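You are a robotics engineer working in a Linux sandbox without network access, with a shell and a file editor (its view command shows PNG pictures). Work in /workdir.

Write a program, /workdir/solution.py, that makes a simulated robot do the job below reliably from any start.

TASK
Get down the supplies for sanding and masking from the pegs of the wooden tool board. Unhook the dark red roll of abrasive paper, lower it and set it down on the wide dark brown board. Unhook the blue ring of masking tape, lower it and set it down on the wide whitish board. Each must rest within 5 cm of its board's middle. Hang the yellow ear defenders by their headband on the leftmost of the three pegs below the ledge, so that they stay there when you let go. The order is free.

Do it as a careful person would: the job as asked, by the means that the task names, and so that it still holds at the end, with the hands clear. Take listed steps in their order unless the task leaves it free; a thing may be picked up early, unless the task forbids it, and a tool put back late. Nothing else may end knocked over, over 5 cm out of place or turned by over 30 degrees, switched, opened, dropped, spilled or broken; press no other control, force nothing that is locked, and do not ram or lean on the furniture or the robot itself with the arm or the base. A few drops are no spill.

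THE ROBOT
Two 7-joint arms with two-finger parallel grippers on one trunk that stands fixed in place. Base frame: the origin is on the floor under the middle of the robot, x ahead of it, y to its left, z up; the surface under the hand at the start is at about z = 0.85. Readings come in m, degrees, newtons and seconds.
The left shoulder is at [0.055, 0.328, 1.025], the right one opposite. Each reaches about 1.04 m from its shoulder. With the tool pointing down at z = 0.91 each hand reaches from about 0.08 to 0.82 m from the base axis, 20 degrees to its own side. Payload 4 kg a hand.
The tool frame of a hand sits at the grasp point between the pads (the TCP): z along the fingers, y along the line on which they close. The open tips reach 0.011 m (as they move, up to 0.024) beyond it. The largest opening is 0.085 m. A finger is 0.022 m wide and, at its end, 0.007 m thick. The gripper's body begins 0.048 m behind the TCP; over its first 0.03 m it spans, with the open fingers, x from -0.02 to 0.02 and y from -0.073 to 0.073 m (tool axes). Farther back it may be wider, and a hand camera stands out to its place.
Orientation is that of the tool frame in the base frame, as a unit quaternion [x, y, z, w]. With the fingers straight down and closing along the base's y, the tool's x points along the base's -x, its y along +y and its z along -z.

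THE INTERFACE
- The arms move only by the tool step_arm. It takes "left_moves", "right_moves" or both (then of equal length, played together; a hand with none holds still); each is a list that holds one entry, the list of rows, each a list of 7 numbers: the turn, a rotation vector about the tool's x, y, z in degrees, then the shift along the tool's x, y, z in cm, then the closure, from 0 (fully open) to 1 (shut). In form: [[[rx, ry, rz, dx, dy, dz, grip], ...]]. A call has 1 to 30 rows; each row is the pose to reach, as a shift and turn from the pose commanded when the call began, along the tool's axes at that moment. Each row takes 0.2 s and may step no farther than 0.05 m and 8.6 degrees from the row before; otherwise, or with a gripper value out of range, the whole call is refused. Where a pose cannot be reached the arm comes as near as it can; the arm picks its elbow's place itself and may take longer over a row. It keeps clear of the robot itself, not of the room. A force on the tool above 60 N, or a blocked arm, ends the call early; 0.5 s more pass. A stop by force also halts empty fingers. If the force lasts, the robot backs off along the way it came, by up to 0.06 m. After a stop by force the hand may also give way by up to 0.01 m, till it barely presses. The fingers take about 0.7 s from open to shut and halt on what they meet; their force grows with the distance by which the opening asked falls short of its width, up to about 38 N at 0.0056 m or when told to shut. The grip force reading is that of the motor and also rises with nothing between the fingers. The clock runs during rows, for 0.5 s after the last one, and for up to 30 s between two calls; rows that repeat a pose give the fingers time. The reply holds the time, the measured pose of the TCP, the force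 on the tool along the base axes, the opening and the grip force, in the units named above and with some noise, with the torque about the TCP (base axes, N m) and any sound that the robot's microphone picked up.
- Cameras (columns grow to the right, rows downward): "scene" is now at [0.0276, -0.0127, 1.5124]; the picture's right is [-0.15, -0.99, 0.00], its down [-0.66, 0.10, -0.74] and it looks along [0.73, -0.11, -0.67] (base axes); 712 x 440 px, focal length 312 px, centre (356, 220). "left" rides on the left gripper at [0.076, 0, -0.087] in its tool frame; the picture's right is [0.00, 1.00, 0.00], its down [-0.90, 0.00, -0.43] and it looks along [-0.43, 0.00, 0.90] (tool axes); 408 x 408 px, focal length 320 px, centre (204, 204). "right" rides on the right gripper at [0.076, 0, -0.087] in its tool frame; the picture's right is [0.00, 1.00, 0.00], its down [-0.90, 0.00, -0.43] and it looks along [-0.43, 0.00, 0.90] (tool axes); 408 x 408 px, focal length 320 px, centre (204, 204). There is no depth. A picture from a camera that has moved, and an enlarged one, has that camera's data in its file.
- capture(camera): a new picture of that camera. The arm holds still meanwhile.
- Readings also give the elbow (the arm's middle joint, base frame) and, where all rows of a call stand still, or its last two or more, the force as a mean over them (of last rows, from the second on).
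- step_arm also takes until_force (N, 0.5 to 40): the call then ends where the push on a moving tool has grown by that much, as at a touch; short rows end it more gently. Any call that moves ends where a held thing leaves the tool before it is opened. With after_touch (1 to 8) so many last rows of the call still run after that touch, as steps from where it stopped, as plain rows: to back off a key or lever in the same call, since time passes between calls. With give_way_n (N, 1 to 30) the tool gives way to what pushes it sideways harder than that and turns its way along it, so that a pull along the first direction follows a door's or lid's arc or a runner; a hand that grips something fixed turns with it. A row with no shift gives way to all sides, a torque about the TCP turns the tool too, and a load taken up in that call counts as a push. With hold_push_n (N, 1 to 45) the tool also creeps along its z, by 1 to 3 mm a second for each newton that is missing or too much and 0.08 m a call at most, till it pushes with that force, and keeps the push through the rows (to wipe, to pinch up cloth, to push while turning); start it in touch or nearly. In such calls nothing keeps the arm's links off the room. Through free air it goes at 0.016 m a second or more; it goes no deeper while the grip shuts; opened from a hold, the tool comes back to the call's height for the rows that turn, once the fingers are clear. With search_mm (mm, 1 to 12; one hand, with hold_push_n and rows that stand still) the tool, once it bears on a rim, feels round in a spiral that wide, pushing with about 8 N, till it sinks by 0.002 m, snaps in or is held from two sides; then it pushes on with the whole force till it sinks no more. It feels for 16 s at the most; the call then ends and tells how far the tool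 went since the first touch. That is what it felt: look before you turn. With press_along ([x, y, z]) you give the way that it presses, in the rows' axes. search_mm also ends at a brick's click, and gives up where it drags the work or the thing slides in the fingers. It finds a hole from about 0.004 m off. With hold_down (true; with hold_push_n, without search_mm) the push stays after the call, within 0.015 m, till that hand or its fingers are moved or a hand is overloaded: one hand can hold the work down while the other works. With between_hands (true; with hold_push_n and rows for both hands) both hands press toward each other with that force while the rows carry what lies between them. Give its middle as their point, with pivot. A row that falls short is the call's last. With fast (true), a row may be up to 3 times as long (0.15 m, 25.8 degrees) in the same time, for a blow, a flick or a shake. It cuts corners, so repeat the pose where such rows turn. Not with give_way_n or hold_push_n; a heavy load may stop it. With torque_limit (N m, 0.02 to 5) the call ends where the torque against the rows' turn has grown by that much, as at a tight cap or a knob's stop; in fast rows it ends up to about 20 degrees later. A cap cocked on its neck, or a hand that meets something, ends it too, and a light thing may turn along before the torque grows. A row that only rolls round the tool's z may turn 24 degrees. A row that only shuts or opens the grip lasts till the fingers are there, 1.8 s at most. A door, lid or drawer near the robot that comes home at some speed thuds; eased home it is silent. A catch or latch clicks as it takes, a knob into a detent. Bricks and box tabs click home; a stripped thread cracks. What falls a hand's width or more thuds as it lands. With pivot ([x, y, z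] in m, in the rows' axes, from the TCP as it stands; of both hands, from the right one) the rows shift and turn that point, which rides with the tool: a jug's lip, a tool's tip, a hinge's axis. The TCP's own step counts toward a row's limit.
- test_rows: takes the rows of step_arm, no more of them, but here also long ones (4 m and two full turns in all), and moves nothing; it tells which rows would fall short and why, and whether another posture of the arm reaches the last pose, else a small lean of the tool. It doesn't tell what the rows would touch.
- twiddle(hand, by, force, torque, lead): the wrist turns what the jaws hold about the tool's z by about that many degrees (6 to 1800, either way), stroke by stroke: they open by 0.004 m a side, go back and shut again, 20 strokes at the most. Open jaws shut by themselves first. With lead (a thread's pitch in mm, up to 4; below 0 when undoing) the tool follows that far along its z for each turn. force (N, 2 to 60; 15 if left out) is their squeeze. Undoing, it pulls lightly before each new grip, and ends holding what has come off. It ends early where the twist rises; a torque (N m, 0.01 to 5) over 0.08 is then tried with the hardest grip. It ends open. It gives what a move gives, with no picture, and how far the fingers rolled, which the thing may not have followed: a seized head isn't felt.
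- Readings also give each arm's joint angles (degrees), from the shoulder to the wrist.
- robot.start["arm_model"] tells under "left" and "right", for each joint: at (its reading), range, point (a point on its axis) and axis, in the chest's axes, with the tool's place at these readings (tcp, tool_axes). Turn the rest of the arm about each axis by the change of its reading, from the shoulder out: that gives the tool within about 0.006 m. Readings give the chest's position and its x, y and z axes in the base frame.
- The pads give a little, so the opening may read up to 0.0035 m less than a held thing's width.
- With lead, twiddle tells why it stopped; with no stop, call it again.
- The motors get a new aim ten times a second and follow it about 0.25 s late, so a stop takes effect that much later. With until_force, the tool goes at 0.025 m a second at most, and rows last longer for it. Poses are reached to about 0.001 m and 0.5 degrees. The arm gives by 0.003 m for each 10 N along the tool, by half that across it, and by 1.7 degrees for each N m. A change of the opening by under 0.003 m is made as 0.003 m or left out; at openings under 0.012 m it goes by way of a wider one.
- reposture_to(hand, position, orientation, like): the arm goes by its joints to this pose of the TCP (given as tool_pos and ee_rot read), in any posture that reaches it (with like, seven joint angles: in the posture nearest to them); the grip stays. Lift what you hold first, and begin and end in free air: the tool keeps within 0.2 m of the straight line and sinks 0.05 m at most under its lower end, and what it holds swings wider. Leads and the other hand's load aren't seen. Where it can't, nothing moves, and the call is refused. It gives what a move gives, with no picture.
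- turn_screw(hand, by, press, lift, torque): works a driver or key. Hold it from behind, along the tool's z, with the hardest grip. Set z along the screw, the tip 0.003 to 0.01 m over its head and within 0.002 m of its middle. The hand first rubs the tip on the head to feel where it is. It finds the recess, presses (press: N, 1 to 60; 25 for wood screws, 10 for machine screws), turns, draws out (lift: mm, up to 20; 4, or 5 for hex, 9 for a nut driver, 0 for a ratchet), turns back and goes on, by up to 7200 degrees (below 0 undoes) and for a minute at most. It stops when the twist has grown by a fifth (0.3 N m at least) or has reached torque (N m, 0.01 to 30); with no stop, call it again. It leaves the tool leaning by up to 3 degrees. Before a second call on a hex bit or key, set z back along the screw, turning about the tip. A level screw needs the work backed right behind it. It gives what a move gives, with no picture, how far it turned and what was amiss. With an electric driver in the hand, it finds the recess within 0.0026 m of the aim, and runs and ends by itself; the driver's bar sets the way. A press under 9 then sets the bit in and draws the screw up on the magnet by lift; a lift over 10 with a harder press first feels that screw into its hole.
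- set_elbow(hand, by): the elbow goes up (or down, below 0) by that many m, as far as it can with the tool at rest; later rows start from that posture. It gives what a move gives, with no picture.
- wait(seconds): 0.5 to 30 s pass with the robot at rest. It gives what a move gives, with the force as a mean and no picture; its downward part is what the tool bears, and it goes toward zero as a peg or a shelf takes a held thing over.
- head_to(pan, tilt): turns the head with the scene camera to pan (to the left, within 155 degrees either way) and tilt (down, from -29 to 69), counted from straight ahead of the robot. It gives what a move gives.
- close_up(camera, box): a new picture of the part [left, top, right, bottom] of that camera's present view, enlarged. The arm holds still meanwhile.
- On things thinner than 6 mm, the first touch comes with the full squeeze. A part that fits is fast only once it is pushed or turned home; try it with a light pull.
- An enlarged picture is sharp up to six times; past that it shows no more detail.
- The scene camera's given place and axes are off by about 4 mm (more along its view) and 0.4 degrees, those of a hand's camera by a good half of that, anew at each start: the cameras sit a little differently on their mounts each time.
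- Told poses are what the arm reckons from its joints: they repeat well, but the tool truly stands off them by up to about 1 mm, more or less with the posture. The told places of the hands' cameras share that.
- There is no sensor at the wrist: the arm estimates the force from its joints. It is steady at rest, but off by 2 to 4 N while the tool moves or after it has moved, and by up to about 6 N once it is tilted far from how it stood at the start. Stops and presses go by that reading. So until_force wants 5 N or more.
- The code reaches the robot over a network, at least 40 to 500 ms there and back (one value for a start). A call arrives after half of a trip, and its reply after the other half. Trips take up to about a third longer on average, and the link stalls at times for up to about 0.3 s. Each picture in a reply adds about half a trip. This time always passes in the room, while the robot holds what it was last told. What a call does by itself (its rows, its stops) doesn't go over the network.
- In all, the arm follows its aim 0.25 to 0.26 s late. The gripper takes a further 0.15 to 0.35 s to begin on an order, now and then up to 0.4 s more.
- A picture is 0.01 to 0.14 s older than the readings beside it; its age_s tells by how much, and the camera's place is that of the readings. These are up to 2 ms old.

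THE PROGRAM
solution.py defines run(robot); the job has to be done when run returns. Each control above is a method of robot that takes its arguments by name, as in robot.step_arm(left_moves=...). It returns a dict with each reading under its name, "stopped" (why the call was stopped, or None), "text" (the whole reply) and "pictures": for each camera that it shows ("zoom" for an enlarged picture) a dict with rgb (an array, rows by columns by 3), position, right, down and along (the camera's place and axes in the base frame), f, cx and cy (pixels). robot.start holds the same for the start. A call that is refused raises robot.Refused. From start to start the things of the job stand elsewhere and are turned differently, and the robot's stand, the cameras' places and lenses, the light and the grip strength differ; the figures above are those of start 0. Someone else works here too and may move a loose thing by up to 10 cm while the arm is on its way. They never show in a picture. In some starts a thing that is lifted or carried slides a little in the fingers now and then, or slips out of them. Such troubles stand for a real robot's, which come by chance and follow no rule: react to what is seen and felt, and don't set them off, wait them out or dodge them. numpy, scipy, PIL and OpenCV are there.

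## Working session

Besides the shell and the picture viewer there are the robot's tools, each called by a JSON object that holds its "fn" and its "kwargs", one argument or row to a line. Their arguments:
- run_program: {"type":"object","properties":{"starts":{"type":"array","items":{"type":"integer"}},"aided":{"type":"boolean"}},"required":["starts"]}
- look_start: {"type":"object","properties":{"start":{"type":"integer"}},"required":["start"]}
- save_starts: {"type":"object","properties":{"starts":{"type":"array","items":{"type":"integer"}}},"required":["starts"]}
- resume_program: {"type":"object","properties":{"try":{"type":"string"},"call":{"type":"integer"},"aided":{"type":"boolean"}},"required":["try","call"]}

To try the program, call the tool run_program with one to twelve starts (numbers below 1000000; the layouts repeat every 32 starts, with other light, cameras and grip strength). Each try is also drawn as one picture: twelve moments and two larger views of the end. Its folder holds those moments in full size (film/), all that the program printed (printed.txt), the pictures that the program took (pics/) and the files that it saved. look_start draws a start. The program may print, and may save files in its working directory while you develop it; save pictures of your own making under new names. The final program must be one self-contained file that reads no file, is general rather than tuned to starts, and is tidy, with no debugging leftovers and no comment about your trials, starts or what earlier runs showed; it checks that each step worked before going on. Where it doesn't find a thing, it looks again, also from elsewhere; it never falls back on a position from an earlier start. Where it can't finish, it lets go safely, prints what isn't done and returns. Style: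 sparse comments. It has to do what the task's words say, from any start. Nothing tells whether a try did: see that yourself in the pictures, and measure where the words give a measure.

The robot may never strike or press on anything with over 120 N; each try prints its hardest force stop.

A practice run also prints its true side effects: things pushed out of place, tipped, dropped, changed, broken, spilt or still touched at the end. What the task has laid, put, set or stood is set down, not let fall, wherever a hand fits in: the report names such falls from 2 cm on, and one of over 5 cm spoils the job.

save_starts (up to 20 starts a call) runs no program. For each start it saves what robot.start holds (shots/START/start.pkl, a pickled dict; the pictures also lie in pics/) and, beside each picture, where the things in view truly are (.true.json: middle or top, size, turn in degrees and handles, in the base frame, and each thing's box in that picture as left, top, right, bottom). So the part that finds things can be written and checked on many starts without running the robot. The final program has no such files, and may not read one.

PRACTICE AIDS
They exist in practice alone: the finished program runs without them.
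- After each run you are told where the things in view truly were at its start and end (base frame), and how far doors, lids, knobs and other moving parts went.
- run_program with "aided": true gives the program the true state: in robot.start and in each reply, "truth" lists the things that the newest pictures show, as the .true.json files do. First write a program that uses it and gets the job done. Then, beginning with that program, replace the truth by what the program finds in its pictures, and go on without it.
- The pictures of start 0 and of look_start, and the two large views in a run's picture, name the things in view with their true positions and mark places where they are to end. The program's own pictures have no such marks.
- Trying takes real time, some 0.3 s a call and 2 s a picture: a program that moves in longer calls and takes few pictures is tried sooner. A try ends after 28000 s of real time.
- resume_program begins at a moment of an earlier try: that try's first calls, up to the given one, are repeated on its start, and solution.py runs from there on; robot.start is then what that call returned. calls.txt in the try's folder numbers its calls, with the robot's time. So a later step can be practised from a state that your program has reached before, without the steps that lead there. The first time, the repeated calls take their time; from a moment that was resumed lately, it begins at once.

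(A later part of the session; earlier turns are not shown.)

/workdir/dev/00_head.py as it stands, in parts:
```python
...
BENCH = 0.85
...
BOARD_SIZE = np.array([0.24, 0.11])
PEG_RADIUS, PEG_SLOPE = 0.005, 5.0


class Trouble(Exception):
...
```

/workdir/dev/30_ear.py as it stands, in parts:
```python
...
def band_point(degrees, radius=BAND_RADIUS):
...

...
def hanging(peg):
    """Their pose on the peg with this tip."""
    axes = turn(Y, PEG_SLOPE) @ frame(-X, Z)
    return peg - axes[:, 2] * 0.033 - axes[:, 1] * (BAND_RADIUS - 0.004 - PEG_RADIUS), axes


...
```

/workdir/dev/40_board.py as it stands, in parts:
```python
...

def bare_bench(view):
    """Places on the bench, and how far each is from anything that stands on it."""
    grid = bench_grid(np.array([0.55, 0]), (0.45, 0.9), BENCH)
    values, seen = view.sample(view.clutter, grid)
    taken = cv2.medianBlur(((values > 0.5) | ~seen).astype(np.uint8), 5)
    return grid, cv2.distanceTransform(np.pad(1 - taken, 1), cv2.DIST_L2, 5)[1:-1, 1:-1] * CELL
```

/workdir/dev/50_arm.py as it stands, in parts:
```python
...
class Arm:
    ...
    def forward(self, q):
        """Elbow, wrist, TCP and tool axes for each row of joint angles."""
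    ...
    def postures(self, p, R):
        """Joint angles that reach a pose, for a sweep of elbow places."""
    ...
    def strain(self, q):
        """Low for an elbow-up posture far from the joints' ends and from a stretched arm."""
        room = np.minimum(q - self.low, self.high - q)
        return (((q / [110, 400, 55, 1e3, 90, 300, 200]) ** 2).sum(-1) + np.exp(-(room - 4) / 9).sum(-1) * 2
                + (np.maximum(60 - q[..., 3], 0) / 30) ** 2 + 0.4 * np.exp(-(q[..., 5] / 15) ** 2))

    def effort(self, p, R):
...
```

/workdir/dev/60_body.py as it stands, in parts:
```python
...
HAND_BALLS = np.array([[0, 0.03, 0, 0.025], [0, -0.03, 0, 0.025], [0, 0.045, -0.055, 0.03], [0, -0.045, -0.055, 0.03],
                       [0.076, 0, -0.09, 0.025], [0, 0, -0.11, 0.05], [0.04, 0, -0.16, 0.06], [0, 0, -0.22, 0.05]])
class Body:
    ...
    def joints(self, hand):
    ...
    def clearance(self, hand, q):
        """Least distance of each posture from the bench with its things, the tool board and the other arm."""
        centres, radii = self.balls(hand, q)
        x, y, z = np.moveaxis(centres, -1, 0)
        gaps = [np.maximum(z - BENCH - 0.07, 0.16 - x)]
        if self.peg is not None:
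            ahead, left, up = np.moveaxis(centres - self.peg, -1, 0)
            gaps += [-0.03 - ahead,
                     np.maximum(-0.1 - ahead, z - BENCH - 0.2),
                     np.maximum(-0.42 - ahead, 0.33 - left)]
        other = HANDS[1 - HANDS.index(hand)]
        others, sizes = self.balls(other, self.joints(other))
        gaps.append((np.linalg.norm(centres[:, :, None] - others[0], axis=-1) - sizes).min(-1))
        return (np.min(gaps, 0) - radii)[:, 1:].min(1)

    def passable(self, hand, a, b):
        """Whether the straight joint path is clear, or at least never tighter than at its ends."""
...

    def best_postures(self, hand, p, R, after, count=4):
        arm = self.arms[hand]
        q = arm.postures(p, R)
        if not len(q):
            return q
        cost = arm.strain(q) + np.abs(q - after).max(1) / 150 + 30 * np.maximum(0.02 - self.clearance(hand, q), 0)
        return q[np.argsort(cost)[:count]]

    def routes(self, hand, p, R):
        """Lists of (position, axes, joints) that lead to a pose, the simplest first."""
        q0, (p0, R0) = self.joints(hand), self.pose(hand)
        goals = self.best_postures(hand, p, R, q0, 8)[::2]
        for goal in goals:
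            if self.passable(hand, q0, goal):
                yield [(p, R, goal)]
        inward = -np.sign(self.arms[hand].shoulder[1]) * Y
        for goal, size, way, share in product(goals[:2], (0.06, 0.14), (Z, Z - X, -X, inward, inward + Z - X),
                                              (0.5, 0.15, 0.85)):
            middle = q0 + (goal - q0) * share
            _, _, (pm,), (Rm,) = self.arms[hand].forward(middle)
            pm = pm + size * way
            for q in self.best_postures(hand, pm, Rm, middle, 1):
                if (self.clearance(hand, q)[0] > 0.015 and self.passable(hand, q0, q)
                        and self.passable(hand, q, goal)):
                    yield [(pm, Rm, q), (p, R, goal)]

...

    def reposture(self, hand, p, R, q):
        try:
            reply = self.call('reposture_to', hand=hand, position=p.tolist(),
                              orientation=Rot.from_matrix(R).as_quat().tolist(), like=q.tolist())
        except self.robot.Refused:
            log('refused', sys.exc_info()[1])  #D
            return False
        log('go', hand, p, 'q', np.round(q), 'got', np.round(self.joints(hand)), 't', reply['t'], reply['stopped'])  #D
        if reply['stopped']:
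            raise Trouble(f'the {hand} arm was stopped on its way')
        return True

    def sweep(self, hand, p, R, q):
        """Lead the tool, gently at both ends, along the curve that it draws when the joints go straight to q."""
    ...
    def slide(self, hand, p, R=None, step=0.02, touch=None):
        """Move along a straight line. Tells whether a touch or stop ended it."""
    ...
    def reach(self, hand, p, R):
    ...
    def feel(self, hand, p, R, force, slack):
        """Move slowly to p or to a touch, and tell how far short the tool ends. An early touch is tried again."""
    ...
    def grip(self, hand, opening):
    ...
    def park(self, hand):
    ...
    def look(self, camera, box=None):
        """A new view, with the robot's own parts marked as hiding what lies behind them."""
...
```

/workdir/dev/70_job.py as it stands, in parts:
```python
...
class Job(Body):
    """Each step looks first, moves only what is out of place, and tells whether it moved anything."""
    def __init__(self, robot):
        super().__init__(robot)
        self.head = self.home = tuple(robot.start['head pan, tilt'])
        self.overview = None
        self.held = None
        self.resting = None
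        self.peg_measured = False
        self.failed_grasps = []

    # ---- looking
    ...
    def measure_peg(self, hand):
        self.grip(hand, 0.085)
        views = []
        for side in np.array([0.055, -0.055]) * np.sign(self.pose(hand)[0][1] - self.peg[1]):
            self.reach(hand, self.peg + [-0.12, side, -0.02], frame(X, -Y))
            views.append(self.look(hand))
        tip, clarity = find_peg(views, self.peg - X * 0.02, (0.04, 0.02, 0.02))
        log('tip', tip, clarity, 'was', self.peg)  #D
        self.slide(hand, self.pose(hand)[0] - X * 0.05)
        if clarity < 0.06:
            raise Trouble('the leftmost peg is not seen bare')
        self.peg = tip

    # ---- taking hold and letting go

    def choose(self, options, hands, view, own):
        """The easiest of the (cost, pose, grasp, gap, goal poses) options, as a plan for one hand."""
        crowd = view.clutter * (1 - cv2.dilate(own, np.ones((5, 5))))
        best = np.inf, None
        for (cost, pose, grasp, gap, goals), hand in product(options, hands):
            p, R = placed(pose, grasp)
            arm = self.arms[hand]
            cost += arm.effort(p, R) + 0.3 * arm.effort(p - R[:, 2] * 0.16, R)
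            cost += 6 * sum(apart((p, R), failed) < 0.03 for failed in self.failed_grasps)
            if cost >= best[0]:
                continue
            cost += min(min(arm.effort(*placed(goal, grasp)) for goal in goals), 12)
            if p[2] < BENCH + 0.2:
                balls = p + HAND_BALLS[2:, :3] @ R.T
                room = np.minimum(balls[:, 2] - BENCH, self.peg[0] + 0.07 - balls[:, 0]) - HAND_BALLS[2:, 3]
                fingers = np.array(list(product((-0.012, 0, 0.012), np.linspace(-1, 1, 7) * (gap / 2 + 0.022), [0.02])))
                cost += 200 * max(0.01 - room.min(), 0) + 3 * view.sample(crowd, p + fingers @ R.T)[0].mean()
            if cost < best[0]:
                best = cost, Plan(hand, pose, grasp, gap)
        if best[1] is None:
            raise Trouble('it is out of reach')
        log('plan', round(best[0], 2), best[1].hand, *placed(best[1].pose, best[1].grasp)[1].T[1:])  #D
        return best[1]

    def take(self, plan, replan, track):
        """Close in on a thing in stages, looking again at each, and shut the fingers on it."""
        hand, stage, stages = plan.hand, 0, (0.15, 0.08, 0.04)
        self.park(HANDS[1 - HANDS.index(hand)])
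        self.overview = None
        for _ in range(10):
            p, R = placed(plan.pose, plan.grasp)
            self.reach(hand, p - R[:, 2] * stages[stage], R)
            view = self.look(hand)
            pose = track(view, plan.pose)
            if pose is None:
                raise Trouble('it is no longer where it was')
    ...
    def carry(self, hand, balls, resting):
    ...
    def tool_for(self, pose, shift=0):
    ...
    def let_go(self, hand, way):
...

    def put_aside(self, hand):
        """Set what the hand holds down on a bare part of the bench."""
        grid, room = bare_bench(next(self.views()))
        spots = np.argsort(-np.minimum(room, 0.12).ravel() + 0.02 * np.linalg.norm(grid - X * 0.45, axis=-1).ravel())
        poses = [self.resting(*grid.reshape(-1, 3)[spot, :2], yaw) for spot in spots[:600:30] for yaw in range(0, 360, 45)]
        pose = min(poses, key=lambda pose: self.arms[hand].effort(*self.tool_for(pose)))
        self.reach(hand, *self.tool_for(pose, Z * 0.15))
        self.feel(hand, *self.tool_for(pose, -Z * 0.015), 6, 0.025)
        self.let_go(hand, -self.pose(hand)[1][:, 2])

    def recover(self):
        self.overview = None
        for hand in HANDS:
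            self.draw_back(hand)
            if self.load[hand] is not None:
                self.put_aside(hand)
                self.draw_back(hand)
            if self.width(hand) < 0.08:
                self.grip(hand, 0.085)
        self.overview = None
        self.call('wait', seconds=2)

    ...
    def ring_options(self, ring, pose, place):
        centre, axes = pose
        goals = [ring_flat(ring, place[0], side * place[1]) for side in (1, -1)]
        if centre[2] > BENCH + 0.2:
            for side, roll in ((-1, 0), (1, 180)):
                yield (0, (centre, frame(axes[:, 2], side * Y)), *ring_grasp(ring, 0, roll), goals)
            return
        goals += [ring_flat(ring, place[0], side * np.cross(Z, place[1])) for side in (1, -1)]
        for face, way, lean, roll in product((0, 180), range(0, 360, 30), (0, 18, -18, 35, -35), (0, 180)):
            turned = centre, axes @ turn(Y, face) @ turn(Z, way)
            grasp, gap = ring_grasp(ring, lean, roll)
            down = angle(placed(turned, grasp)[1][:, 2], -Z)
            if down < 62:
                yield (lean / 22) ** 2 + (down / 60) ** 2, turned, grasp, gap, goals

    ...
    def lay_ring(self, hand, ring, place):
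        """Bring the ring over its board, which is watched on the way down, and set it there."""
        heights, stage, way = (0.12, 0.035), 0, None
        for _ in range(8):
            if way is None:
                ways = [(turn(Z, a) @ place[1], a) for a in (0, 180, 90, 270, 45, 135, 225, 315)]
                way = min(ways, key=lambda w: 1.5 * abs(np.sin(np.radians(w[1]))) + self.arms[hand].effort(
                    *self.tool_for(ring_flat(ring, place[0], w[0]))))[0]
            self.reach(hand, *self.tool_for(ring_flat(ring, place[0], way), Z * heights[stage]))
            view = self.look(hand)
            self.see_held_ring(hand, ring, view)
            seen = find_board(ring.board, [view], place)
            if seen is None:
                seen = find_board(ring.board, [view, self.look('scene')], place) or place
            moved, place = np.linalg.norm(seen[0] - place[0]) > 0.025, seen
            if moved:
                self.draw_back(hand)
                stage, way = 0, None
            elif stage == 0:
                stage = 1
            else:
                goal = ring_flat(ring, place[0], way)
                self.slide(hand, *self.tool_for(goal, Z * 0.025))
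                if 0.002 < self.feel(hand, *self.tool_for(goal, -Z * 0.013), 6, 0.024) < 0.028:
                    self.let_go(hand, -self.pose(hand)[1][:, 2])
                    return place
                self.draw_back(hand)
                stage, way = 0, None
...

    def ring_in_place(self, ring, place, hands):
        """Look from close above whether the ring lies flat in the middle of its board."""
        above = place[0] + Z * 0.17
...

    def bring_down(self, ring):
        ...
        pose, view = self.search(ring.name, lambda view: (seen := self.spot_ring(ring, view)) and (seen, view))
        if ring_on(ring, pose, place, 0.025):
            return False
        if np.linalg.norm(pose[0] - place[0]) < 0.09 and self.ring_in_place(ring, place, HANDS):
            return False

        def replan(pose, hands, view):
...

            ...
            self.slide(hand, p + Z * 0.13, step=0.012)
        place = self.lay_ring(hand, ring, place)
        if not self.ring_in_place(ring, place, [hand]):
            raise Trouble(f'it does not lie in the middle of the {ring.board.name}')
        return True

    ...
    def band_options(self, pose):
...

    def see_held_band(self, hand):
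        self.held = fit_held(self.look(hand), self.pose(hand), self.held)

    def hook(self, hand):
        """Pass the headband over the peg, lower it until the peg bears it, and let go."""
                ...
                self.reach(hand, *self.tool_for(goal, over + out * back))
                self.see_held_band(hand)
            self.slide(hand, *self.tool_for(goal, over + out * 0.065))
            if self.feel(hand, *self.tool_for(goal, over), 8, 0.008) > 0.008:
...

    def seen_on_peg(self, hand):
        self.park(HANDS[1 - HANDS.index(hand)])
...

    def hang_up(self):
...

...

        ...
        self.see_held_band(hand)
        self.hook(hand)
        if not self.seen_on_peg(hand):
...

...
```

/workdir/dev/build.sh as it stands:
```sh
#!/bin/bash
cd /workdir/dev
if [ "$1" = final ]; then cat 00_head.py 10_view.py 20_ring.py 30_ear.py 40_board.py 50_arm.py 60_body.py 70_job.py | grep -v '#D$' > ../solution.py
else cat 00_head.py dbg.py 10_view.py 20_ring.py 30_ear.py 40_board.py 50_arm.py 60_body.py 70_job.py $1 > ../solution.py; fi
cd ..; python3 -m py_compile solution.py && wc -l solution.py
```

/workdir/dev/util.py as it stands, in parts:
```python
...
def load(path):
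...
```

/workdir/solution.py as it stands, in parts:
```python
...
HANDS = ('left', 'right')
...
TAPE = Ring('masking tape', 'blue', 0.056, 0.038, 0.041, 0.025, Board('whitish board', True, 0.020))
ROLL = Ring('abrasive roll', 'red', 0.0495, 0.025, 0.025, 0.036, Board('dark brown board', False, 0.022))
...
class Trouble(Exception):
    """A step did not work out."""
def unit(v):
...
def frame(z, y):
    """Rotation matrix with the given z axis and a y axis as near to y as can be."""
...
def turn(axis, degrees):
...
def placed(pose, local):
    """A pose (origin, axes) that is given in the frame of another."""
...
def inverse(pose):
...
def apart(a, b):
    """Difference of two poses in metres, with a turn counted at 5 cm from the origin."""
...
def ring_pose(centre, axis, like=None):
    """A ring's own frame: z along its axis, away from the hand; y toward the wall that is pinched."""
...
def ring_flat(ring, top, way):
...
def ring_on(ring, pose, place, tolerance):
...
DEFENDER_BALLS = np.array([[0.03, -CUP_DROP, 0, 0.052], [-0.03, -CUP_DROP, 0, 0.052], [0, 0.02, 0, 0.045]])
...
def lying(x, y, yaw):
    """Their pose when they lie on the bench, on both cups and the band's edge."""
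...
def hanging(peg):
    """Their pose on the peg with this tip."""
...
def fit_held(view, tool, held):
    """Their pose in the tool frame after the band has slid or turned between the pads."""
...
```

View /workdir/tmp/a.png

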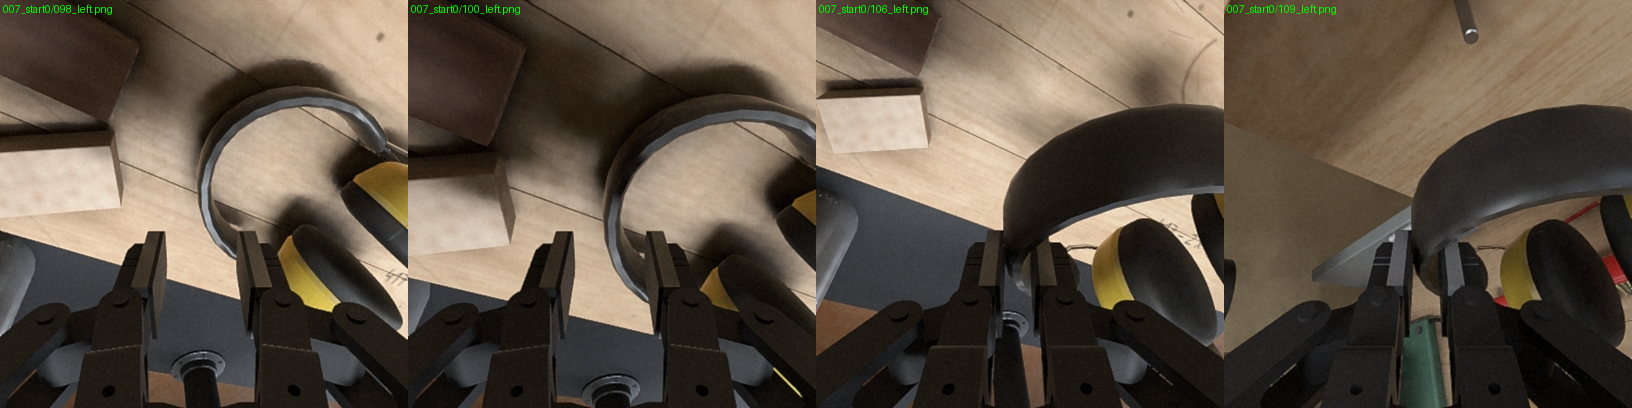

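```bash
cd /workdir; python3 - <<'E'
s=open('dev/60_body.py').read()
a=s.index('    def routes(self'); b=s.index('    def reposture(self')
s=s[:a]+'''    def route(self, hand, goals):
        """Postures that lead by clear joint paths to one of the goals, with as few stops as can be."""
        arm, start = self.arms[hand], self.joints(hand)
        for goal in goals:
            if self.passable(hand, start, goal):
                return [goal]
        chance = np.random.default_rng(0)
        for goal in goals:
            stops = start + (goal - start) * chance.random((800, 1))
            stops += chance.normal(size=(800, 7)) * chance.random((800, 1)) * [35, 25, 15, 35, 25, 35, 0]
            stops = stops[((stops > arm.low + 5) & (stops < arm.high - 5)).all(1)]
            stops = stops[self.clearance(hand, stops) > 0.025]
            length = np.linalg.norm(stops - start, axis=1) + np.linalg.norm(stops - goal, axis=1)
            outward, inward = [], []
            for q in stops[np.argsort(length + 10 * arm.strain(stops))[:200]]:
                first, second = self.passable(hand, start, q), self.passable(hand, q, goal)
                if first and second:
                    return [q, goal]
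                outward += [q] * first
                inward += [q] * second
            for a, b in product(outward[:15], inward[:15]):
                if self.passable(hand, a, b):
                    return [a, b, goal]
        raise Trouble(f'the {hand} arm finds no clear way')

    def go(self, hand, p, R):
        """Travel through free air along a clear path of the joints."""
        route = self.route(hand, self.best_postures(hand, p, R, self.joints(hand))[::2])
        _, _, ps, Rs = self.arms[hand].forward(np.array(route))
        ps[-1], Rs[-1] = p, R
        for stop in zip(ps, Rs, route):
            if self.load[hand] is not None or not self.reposture(hand, *stop):
                self.sweep(hand, *stop)

'''+s[b:]
s=s.replace("def best_postures(self, hand, p, R, after, count=4):","def best_postures(self, hand, p, R, after):").replace("np.argsort(cost)[:count]","np.argsort(cost)[:8]")
open('dev/60_body.py','w').write(s)

s=open('dev/50_arm.py').read()
s=s.replace("(np.maximum(60 - q[..., 3], 0) / 30) ** 2","(np.maximum(60 - q[..., 3], 0) / 20) ** 2")
open('dev/50_arm.py','w').write(s)

s=open('dev/40_board.py').read()
s=s.replace('''def bare_bench(view):
    """Places on the bench, and how far each is from anything that stands on it."""''','''def bare_bench(view, clutter):
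    """Places on the bench, and how far each is from anything that stands on it."""''').replace("view.sample(view.clutter, grid)","view.sample(clutter, grid)")
open('dev/40_board.py','w').write(s)

s=open('dev/70_job.py').read()
s=s.replace('''        crowd = view.clutter * (1 - cv2.dilate(own, np.ones((5, 5))))
''','''        crowd = view.clutter * (1 - cv2.dilate(own, np.ones((9, 9))))
        if view.camera == 'scene' or self.bench is None:
            self.bench = view, crowd
''')
s=s.replace("        self.resting = None\n","        self.resting = None\n        self.bench = None\n        self.laid = set()\n")
a=s.index('    def put_aside'); b=s.index('    def recover')
s=s[:a]+'''    def put_aside(self, hand):
        """Set what the hand holds down on a bare part of the bench."""
        grid, room = (a[::6, ::6].reshape(-1, *a.shape[2:]) for a in bare_bench(*self.bench))
        merit = 150 * np.minimum(room, 0.11) - 4 * np.linalg.norm(grid - self.pose(hand)[0] * [0.6, 1, 1], axis=1)
        options = []
        for spot, yaw in product(np.argsort(-merit)[:40], range(0, 360, 30)):
            pose = self.resting(*grid[spot, :2], yaw)
            p, R = self.tool_for(pose, Z * 0.15)
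            turning = Rot.from_matrix(self.pose(hand)[1].T @ R).magnitude()
            options.append((self.arms[hand].effort(p, R) + turning - merit[spot], pose))
        pose = min(options, key=lambda option: option[0])[1]
        log('aside', pose[0], pose[1][:, 1])  #D
        self.reach(hand, *self.tool_for(pose, Z * 0.15))
        self.slide(hand, *self.tool_for(pose, Z * 0.07))
        self.feel(hand, *self.tool_for(pose, -Z * 0.025), 6, 0.035)
        self.let_go(hand, -self.pose(hand)[1][:, 2])

'''+s[b:]
s=s.replace('''        goals = [ring_flat(ring, place[0], side * place[1]) for side in (1, -1)]''','''        above = place[0] + Z * 0.12
        goals = [ring_flat(ring, above, side * place[1]) for side in (1, -1)]''')
s=s.replace("goals += [ring_flat(ring, place[0], side * np.cross(Z, place[1]))","goals += [ring_flat(ring, above, side * np.cross(Z, place[1]))")
s=s.replace("*self.tool_for(ring_flat(ring, place[0], w[0]))))[0]","*self.tool_for(ring_flat(ring, place[0], w[0]), Z * heights[0])))[0]")
a=s.index('    def ring_in_place'); b=s.index('        self.grip(hand, 0.085)\n        view = self.look(hand)\n        place, found')
s=s[:a]+'''    def ring_in_place(self, ring, place):
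        """Look from close above whether the ring lies flat in the middle of its board."""
        def cost(option):
            hand, p, R = option
            return self.arms[hand].effort(p, R) + 8 * apart(self.pose(hand), (p, R))

        facing = [frame(slope * X - Z, turn(Z, a) @ place[1]) for a in range(0, 360, 90) for slope in (0, 0.35)]
        hand, p, R = min(((h, place[0] - R[:, 2] * 0.17, R) for h in HANDS for R in facing), key=cost)
        self.make_room(hand)
        self.reach(hand, p, R)
'''+s[b:]
s=s.replace("self.ring_in_place(ring, place, HANDS)","self.ring_in_place(ring, place)").replace("self.ring_in_place(ring, place, [hand])","self.ring_in_place(ring, place)")
s=s.replace('''        if ring_on(ring, pose, place, 0.025):
            return False
        if np.linalg.norm(pose[0] - place[0]) < 0.09 and self.ring_in_place(ring, place):
            return False
''','''        if ring in self.laid and (ring_on(ring, pose, place, 0.025) or self.ring_in_place(ring, place)):
            return False
        self.laid.discard(ring)
''')
s=s.replace('''        place = self.lay_ring(hand, ring, place)
''','''        place = self.lay_ring(hand, ring, place)
        self.laid.add(ring)
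''')
s=s.replace("self.park(HANDS[1 - HANDS.index(hand)])","self.make_room(hand)")
s=s.replace('''    # ---- taking hold and letting go
''','''    # ---- taking hold and letting go

    def make_room(self, hand):
        self.overview = None
        self.park(HANDS[1 - HANDS.index(hand)])
''')
s=s.replace('''        self.make_room(hand)
        self.overview = None
''','''        self.make_room(hand)
''')
s=s.replace('''        self.held = fit_held(self.look(hand), self.pose(hand), self.held)
''','''        """See how they sit in the fingers now, and whether they can still be hung from this hold."""
        self.held = fit_held(self.look(hand), self.pose(hand), self.held)
        if not self.can_hang(hand, *self.tool_for(hanging(self.peg), Z * 0.022)):
            raise Trouble('they have turned too far in the fingers')

    def can_hang(self, hand, p, R):
        ahead, _, up = (p + HAND_BALLS[:, :3] @ R.T - self.peg).T + HAND_BALLS[:, 3]
        log('can_hang', np.maximum(-0.035 - ahead, 0.105 - up).min(), self.arms[hand].effort(p, R))  #D
        return np.maximum(-0.035 - ahead, 0.105 - up).min() > 0 and self.arms[hand].effort(p, R) < 9
''')
open('dev/70_job.py','w').write(s)
E
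dev/build.sh
cat > dev/t_plan.py <<'E'
import pickle,json,time
exec(open('/workdir/solution.py').read())
def log(*a): pass
rng=np.random.default_rng(1)
class V:
    camera='scene'; clutter=np.zeros((10,10),np.float32)
    def sample(s,i,p): return np.zeros(len(p)),None
for s in range(20):
  for rep in range(2):
    st=pickle.load(open(f'shots/{s}/start.pkl','rb'))
    class R: start=st
    j=Job(R); j.now=dict(st)
    T={t['name']:t for t in json.load(open(f'shots/{s}/pics/000_scene.true.json'))['things']}
    out=[]
    def setq(h,q):
        _,_,p,Rm=j.arms[h].forward(q); j.now[h+'_joint angles']=q; j.now[h+'_tool_pos']=p[0]; j.now[h+'_ee_rot']=Rot.from_matrix(Rm[0]).as_quat()
    def go(h,p,Rm):
        t=time.time()
        try:
            r=j.route(h,j.best_postures(h,p,Rm,j.joints(h))[::2])
        except Trouble: out.append('FAIL'); return
        d=np.abs(np.diff([j.joints(h)]+r,axis=0)).max(1).sum()
        out.append(f"{len(r)}/{d:.0f}"+('!%.1f'%(time.time()-t) if time.time()-t>.5 else '')); setq(h,r[-1])
    def jump(h,p,Rm):
        q=j.arms[h].postures(p,Rm)
        if not len(q): out.append('UNREACH'); return
        setq(h,q[np.argmin(np.abs(q-j.joints(h)).max(1))])
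    j.go=go
    for h in HANDS: j.park(h)
    j.peg=np.array(T['masking tape']['centre'])+Z*.033
    sh=lambda: rep*np.append(rng.uniform(-.07,.07,2),0)
    for ring,bn,a in((TAPE,'ash board',[.96,-.23,-.13]),(ROLL,'walnut board',[.97,.21,-.06])):
        B=T[bn]; place=np.array([*B['centre'][:2],.87])+sh(),turn(Z,B['yaw'])@X
        pl=j.choose(j.ring_options(ring,ring_pose(np.array(T[ring.name]['centre']),unit(a)),place),HANDS,V(),np.zeros((10,10),'u1'))
        h=pl.hand; p,Rm=placed(pl.pose,pl.grasp); out.append('|'+h[0]); go(h,p-Rm[:,2]*.15,Rm); j.held=inverse(pl.grasp); j.carry(h,np.array([[0,0,0,ring.outer]]),None)
        jump(h,p+[-.14,0,.01],Rm)
        e,w=min(((j.arms[h].effort(*j.tool_for(ring_flat(ring,place[0],turn(Z,a)@place[1]),Z*.12))+1.5*abs(np.sin(np.radians(a))),a) for a in range(0,360,45)))
        out.append(f'e{e:.1f}'); go(h,*j.tool_for(ring_flat(ring,place[0],turn(Z,w)@place[1]),Z*.12)); j.load[h]=None; j.park(h)
    E=T['ear defenders']; o=np.array(E['centre'])+turn(Z,E['yaw'])@Y*.037+sh(); pose=lying(*o[:2],E['yaw']+rep*rng.uniform(0,360))
    pl=j.choose(j.band_options(pose),HANDS,V(),np.zeros((10,10),'u1')); h=pl.hand; out.append('|'+h[0])
    go(h,j.peg+[-.12,.055,-.02],frame(X,-Y)); jump(h,j.peg+[-.17,-.055,-.02],frame(X,-Y))
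    p,Rm=placed(pl.pose,pl.grasp); go(h,p-Rm[:,2]*.15,Rm); jump(h,p,Rm); out.append(f'e{j.arms[h].effort(p,Rm):.1f}'); jump(h,p+Z*.15,Rm)
    j.held=inverse(pl.grasp); j.carry(h,DEFENDER_BALLS,None); g=hanging(j.peg)
    go(h,*j.tool_for(g,Z*.022+g[1][:,2]*.17)); out.append(f'e{j.arms[h].effort(*j.tool_for(g,Z*.022)):.1f}')
    ok=[]
    for sag in (0,10,20,30):
        j.held=placed((Z*.012,turn(Y,sag)),placed((-Z*.012,np.eye(3)),inverse(pl.grasp))); ok.append(int(j.can_hang(h,*j.tool_for(g,Z*.022))))
    j.load[h]=None; go(h,j.peg+[-.16,0,-.06],frame(X,-Y)); j.park(h)
    print(s,*out,ok)
E
time python3 dev/t_plan.py
```

```text
1278 solution.py
0 1/182 1/172 |r 1/164 e0.1 1/137 1/34 |r 1/133 e0.1 2/105 1/29 |l 2/156 1/125 e1.0 1/160 e1.8 1/72 2/154 [1, 0, 0, 0]
0 1/182 1/172 |r 1/164 e0.1 1/137 1/35 |r 1/133 e0.1 1/102 1/29 |l 2/156 1/137 e0.2 1/124 e1.8 1/72 2/154 [1, 0, 0, 0]
1 1/120 1/128 |l 2/124 e0.3 1/96 1/53 |r 1/130 e0.1 1/101 1/31 |l 1/138 1/118 e1.1 2/97 e0.6 1/58 1/150 [1, 0, 0, 0]
1 1/120 1/128 |l 2/124 e0.3 1/95 1/56 |r 1/130 e0.2 1/107 1/36 |l 1/138 1/128 e0.2 2/107 e0.6 1/58 1/150 [1, 0, 0, 0]
2 1/173 1/172 |l 1/129 e0.2 2/110 1/46 |r 1/131 e0.4 1/124 1/111 |l 1/138 1/120 e0.5 2/100 e0.4 1/33 1/148 [1, 0, 0, 0]
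2 1/173 1/172 |l 2/136 e0.5 2/122 1/52 |r 1/131 e0.4 1/122 1/110 |l 1/138 1/123 e1.5 2/94 e0.3 1/45 1/148 [1, 0, 0, 0]
3 1/182 1/172 |l 2/137 e0.9 1/114 1/60 |r 1/133 e0.3 1/102 1/106 |r 1/149 1/113 e0.3 2/186 e1.8 1/72 1/154 [1, 0, 0, 0]
3 1/182 1/172 |l 2/127 e0.5 1/115 1/55 |r 1/133 e0.3 1/104 1/101 |r 1/149 1/125 e0.2 1/150 e1.8 1/72 1/154 [1, 0, 0, 0]
4 1/127 1/121 |r 1/154 e0.1 1/128 1/35 |r 1/139 e0.2 1/113 1/75 |r 1/143 1/119 e2.9 1/125 e1.4 1/25 1/150 [1, 0, 0, 0]
4 1/127 1/121 |r 1/154 e0.1 1/131 1/40 |r 1/139 e0.2 1/112 1/69 |r 1/143 1/107 e1.7 1/101 e1.4 1/25 1/150 [1, 0, 0, 0]
5 1/127 1/121 |r 1/154 e0.1 1/128 1/35 |r 1/139 e0.3 1/118 1/74 |r 1/143 1/132 e0.3 2/117 e1.2 1/67 1/153 [1, 0, 0, 0]
5 1/127 1/121 |r 1/154 e0.2 1/134 1/44 |r 1/139 e0.3 2/122 1/85 |r 1/143 1/119 e0.6 1/102 e1.4 1/29 1/150 [1, 0, 0, 0]
6 1/126 1/121 |r 1/164 e0.1 1/139 1/44 |r 1/133 e0.3 1/103 1/59 |l 2/156 2/147 e1.2 2/135 e1.8 1/72 2/154 [1, 0, 0, 0]
6 1/126 1/121 |r 1/164 e0.1 1/136 1/43 |r 1/133 e0.3 1/104 1/110 |r 1/149 1/125 e0.4 2/118 e1.8 1/70 1/154 [1, 0, 0, 0]
7 1/182 1/172 |l 2/123 e1.0 2/115 1/57 |r 1/132 e0.2 1/102 1/35 |l 2/141 1/144 e0.3 2/122 e1.2 1/67 2/153 [1, 0, 0, 0]
7 1/182 1/172 |l 2/123 e0.5 2/111 2/58 |r 1/132 e0.2 1/100 1/30 |l 2/140 1/140 e0.2 1/118 e1.2 1/67 2/153 [1, 0, 0, 0]
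8 1/182 1/172 |r 1/164 e0.1 1/139 1/44 |r 1/133 e0.2 2/106 1/96 |r 1/149 1/144 e0.2 2/137 e1.8 1/72 1/154 [1, 0, 0, 0]
8 1/182 1/172 |r 1/164 e0.1 1/139 1/45 |r 1/133 e0.3 2/109 1/100 |l 2/156 1/125 e0.4 1/189 e1.8 1/72 2/154 [1, 0, 0, 0]
9 1/182 1/172 |l 1/126 e0.3 2/106 1/65 |r 1/131 e0.1 1/102 1/52 |l 1/138 1/126 e0.6 1/104 e0.6 1/26 1/148 [1, 0, 0, 0]
9 1/182 1/172 |l 1/126 e0.2 2/108 1/60 |r 1/131 e0.1 1/104 1/53 |l 1/138 1/115 e0.7 2/93 e0.4 1/55 1/148 [1, 0, 0, 0]
10 1/182 1/172 |l 2/120 e1.7 2/116 1/58 |r 1/127 e0.3 1/101 1/55 |l 1/140 1/121 e1.1 1/89 e1.5 1/58 1/147 [1, 0, 0, 0]
10 1/182 1/172 |l 2/120 e3.5 2/118 1/99 |r 1/127 e0.3 1/99 1/47 |l 1/140 1/189 e1.6 1/223 e1.5 1/58 1/147 [1, 0, 0, 0]
11 1/120 1/128 |l 2/128 e0.2 2/110 1/46 |r 1/130 e0.2 1/99 1/36 |l 1/138 1/113 e0.9 1/97 e0.7 1/26 1/149 [1, 0, 0, 0]
11 1/120 1/128 |l 2/128 e0.9 2/118 1/54 |r 1/130 e0.1 1/100 1/35 |l 1/141 1/115 e1.3 1/93 e0.7 1/26 1/149 [1, 0, 0, 0]
12 1/173 1/172 |l 1/122 e0.3 1/99 1/40 |r 1/126 e0.3 1/115 1/112 |l 1/133 1/132 e0.2 2/110 e0.8 1/38 1/145 [1, 0, 0, 0]
12 1/173 1/172 |l 1/122 e0.4 1/103 1/43 |r 1/126 e0.3 1/99 1/55 |l 1/133 1/108 e0.8 1/150 e0.8 1/38 1/145 [1, 0, 0, 0]
13 1/120 1/128 |l 2/124 e0.3 2/110 1/52 |r 1/130 e0.2 1/99 1/43 |l 1/138 1/125 e0.5 2/104 e0.6 1/58 1/151 [1, 0, 0, 0]
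13 1/120 1/128 |l 2/124 e0.2 2/108 1/48 |r 1/130 e0.2 1/99 1/39 |l 1/138 1/115 e0.5 1/111 e0.6 1/49 1/151 [1, 0, 0, 0]
14 1/120 1/128 |l 2/128 e0.3 2/112 1/55 |r 1/130 e0.1 1/99 1/31 |l 1/138 1/136 e0.4 2/118 e0.7 1/26 1/149 [1, 0, 0, 0]
14 1/120 1/128 |l 2/128 e0.2 2/111 1/50 |r 1/130 e0.1 1/100 1/30 |l 1/138 1/135 e0.2 1/113 e0.6 1/58 1/151 [1, 0, 0, 0]
15 1/182 1/172 |l 2/120 e0.4 1/105 1/48 |r 1/127 e0.1 1/96 1/30 |l 1/140 1/126 e0.8 2/94 e1.5 1/58 1/147 [1, 0, 0, 0]
15 1/182 1/172 |l 2/120 e0.3 1/99 1/49 |r 1/127 e0.1 1/96 1/29 |l 1/140 1/130 e0.2 1/102 e1.5 1/58 1/147 [1, 0, 0, 0]
16 1/182 1/172 |l 2/123 e1.0 2/115 1/57 |r 1/132 e0.2 1/101 1/38 |l 2/141 1/147 e0.4 2/129 e1.4 1/27 2/150 [1, 0, 0, 0]
16 1/182 1/172 |l 2/123 e1.3 2/116 1/58 |r 1/131 e0.2 1/102 1/29 |l 2/141 1/132 e0.3 1/116 e1.4 1/27 2/150 [1, 0, 0, 0]
17 1/182 1/172 |r 1/164 e0.1 1/139 1/44 |r 1/133 e0.1 2/107 1/31 |r 1/149 1/120 e1.2 1/111 e1.8 1/161 1/154 [1, 0, 0, 0]
17 1/182 1/172 |r 1/164 e0.1 1/136 1/41 |r 1/133 e0.1 1/103 1/28 |r 1/149 1/109 e0.7 1/187 e1.8 1/72 1/154 [1, 0, 0, 0]
18 1/182 1/172 |r 1/164 e0.3 1/134 1/47 |r 1/133 e0.3 1/103 1/107 |l 2/156 1/142 e0.7 2/125 e1.8 1/70 2/155 [1, 0, 0, 0]
18 1/182 1/172 |r 1/164 e0.3 1/133 1/47 |r 1/133 e0.3 2/106 1/106 |l 2/156 1/141 e0.6 2/124 e1.8 1/70 2/155 [1, 0, 0, 0]
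19 1/120 1/128 |l 2/128 e0.2 2/111 1/46 |r 1/130 e0.3 1/99 1/104 |l 1/138 1/125 e0.3 1/104 e0.6 1/58 1/151 [1, 0, 0, 0]
19 1/120 1/128 |l 2/128 e0.9 2/118 1/54 |r 1/130 e0.4 1/99 1/58 |l 1/138 1/156 e0.7 2/126 e0.7 1/26 1/149 [1, 0, 0, 0]
real	0m6.949s
user	0m6.847s
sys	0m0.204s
```

```bash
cd /workdir; python3 - <<'E'
s=open('dev/70_job.py').read()
a=s.index('    def can_hang'); b=s.index('    def hook')
s=s[:a]+'''    def can_hang(self, hand, p, R):
        beyond = np.maximum(self.peg + LEDGE_EDGE - p - HAND_BALLS[:, :3] @ R.T, 0)
        gap = (np.hypot(beyond[:, 0], beyond[:, 2]) - HAND_BALLS[:, 3]).min()
        log('can_hang', round(gap, 4), round(self.arms[hand].effort(p, R), 1))  #D
        return gap > 0.002 and self.arms[hand].effort(p, R) < 9

'''+s[b:]
open('dev/70_job.py','w').write(s)
s=open('dev/00_head.py').read()
s=s.replace("PEG_RADIUS, PEG_SLOPE = 0.005, 5.0\n","PEG_RADIUS, PEG_SLOPE = 0.005, 5.0\nLEDGE_EDGE = np.array([-0.03, 0, 0.11])  # its lower front edge, from a peg's tip\n")
open('dev/00_head.py','w').write(s)
E
dev/build.sh; sed -i 's/^def log(\*a): pass/LG=[]\ndef log(*a): LG.append(a)/; s/print(s,\*out,ok)/print(s,*out,ok,[x[1:] for x in LG if x[0]=="can_hang"][-4:])/' dev/t_plan.py; python3 dev/t_plan.py | sed 's/.*\[1,/[1,/' | sort | uniq -c;  python3 dev/mont.py tmp/a.png 2 440 runs/007_start2/film/09* runs/007_start2/film/10*; ls runs/007_start2/film
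```

```text
1280 solution.py
     12 [1, 0, 0, 0] [(0.0258, 1.8), (0.0112, inf), (-0.003, inf), (-0.0084, inf)]
      1 [1, 1, 0, 0] [(0.0258, 0.3), (0.0112, 0.6), (-0.003, 0.8), (-0.0084, 4.2)]
      1 [1, 1, 0, 0] [(0.0258, 0.4), (0.0112, 0.5), (-0.003, 0.6), (-0.0084, 3.0)]
      1 [1, 1, 0, 0] [(0.0258, 0.4), (0.0112, 0.7), (-0.003, 1.1), (-0.0084, inf)]
      1 [1, 1, 0, 0] [(0.0258, 0.6), (0.0112, 0.5), (-0.003, 0.6), (-0.0084, 2.7)]
      6 [1, 1, 0, 0] [(0.0258, 0.6), (0.0112, 0.8), (-0.003, 1.7), (-0.0084, inf)]
      4 [1, 1, 0, 0] [(0.0258, 0.7), (0.0112, 0.6), (-0.003, 0.7), (-0.0084, 2.8)]
      2 [1, 1, 0, 0] [(0.0258, 0.8), (0.0112, 1.5), (-0.003, inf), (-0.0084, inf)]
      3 [1, 1, 0, 0] [(0.0258, 1.2), (0.0112, 1.3), (-0.003, inf), (-0.0084, inf)]
      4 [1, 1, 0, 0] [(0.0258, 1.4), (0.0112, 1.2), (-0.003, 1.5), (-0.0084, inf)]
      4 [1, 1, 0, 0] [(0.0258, 1.5), (0.0112, 3.1), (-0.003, inf), (-0.0084, inf)]
      1 [1, 1, 0, 0] [(0.0259, 1.4), (0.0061, 1.3), (-0.0117, 2.6), (-0.0189, inf)]
00_0s.png
01_19s.png
02_34s.png
03_54s.png
04_72s.png
05_80s.png
06_97s.png
07_113s.png
08_135s.png
09_167s.png
10_190s.png
11_214s.png
```

View /workdir/runs/007_start2/film.png

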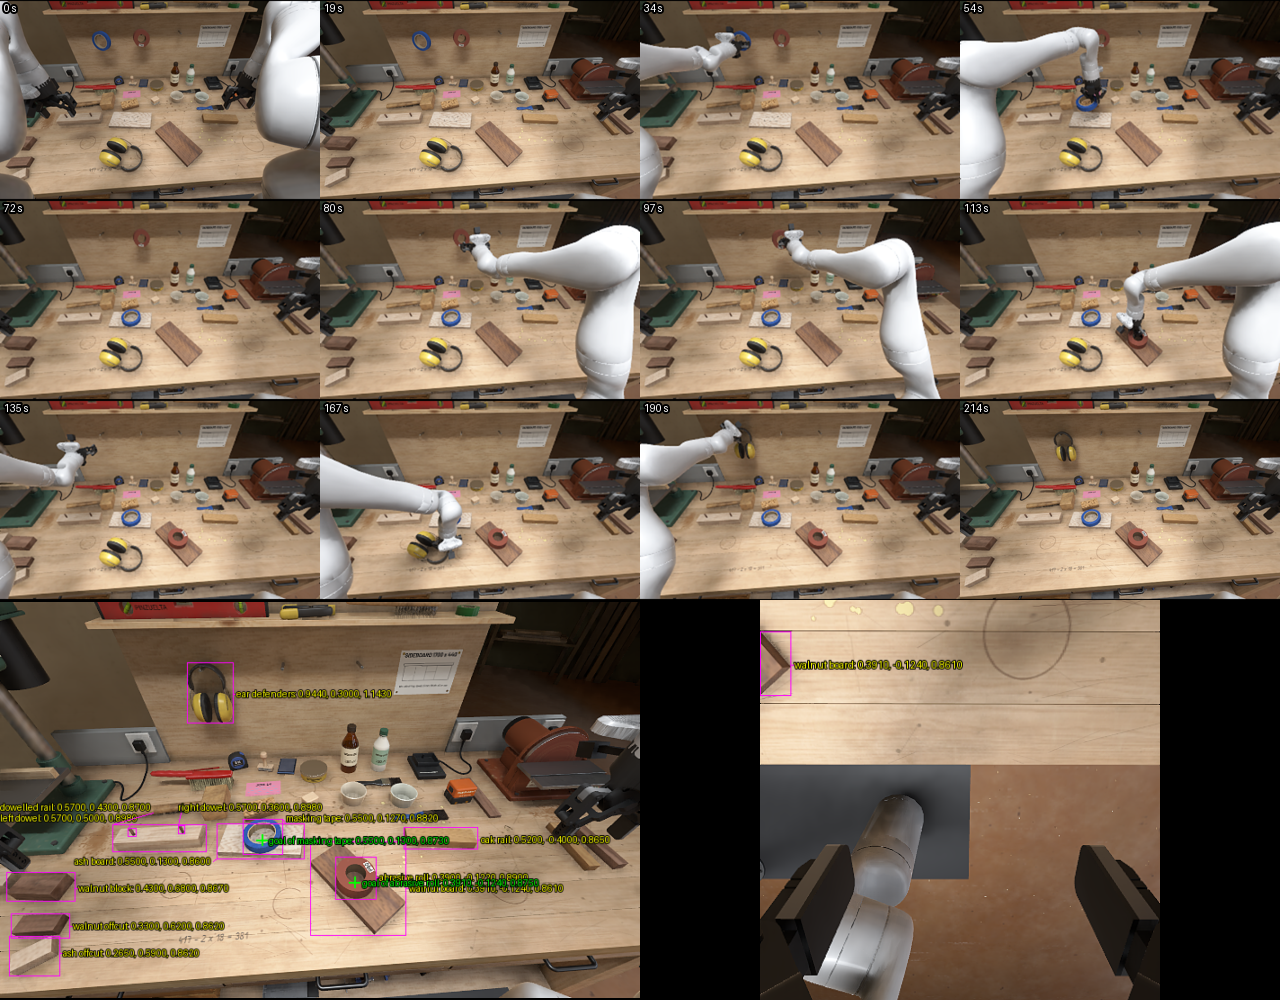

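```bash
cd /workdir; python3 - <<'E'
s=open('dev/70_job.py').read()
a=s.index('    def see_held_band'); b=s.index('    def seen_on_peg')
s=s[:a]+'''    def aim_band(self, hand):
        """See how they sit in the fingers now, and find a pose on the peg that the arm can bring them to."""
        self.held = fit_held(self.look(hand), self.pose(hand), self.held)
        origin, axes = hanging(self.peg)
        crown = origin + axes @ band_point(0)
        easier = np.cross(self.tool_for((origin, axes))[1][:, 2], self.peg - self.arms[hand].shoulder)
        for give, most in ((0, 3), (4, 5), (8, 9)):
            spin = turn(easier, give)
            goal = crown + spin @ (origin - crown) + axes[:, 2] * 0.0012 * give, spin @ axes
            p, R = self.tool_for(goal, Z * 0.022)
            beyond = np.maximum(self.peg + LEDGE_EDGE - p - HAND_BALLS[:, :3] @ R.T, 0)
            gap = (np.hypot(beyond[:, 0], beyond[:, 2]) - HAND_BALLS[:, 3]).min()
            log('aim', give, round(gap, 4), round(self.arms[hand].effort(p, R), 1))  #D
            if gap > 0.004 and self.arms[hand].effort(p, R) < most:
                return goal
        raise Trouble('they have turned too far in the fingers')

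    def hook(self, hand):
        """Pass the headband over the peg, lower it until the peg bears it, and let go."""
        out, over = hanging(self.peg)[1][:, 2], Z * 0.022
        goal = self.aim_band(hand)
        for _ in range(3):
            for back in (0.17, 0.075):
                self.reach(hand, *self.tool_for(goal, over + out * back))
                goal = self.aim_band(hand)
            self.slide(hand, *self.tool_for(goal, over + out * 0.065))
            if self.feel(hand, *self.tool_for(goal, over), 8, 0.008) < 0.008:
                goal = self.aim_band(hand)
                self.feel(hand, *self.tool_for(goal, over), 8, 0.008)
                if self.feel(hand, *self.tool_for(goal, -Z * 0.014), 5, 0.022) > 0:
                    self.let_go(hand, out)
                    return
                self.slide(hand, *self.tool_for(goal, over), step=0.008)
            self.slide(hand, self.pose(hand)[0] + out * 0.07, step=0.008)
        raise Trouble('the headband does not find the peg')

'''+s[b:]
s=s.replace("        self.see_held_band(hand)\n        self.hook(hand)","        self.hook(hand)")
open('dev/70_job.py','w').write(s)
s=open('dev/60_body.py').read()
s=s.replace("""                     np.maximum(-0.42 - ahead, 0.33 - left)]""","""                     np.maximum(-0.42 - ahead, 0.33 - left),
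                     np.max([-0.3 - ahead, 0.85 + left, z - BENCH - 0.25], 0)]""")
open('dev/60_body.py','w').write(s)
s=open('dev/30_ear.py').read()
s=s.replace("return peg - axes[:, 2] * 0.033","return peg - axes[:, 2] * 0.031")
open('dev/30_ear.py','w').write(s)
E
dev/build.sh
```

```text
1284 solution.py
```

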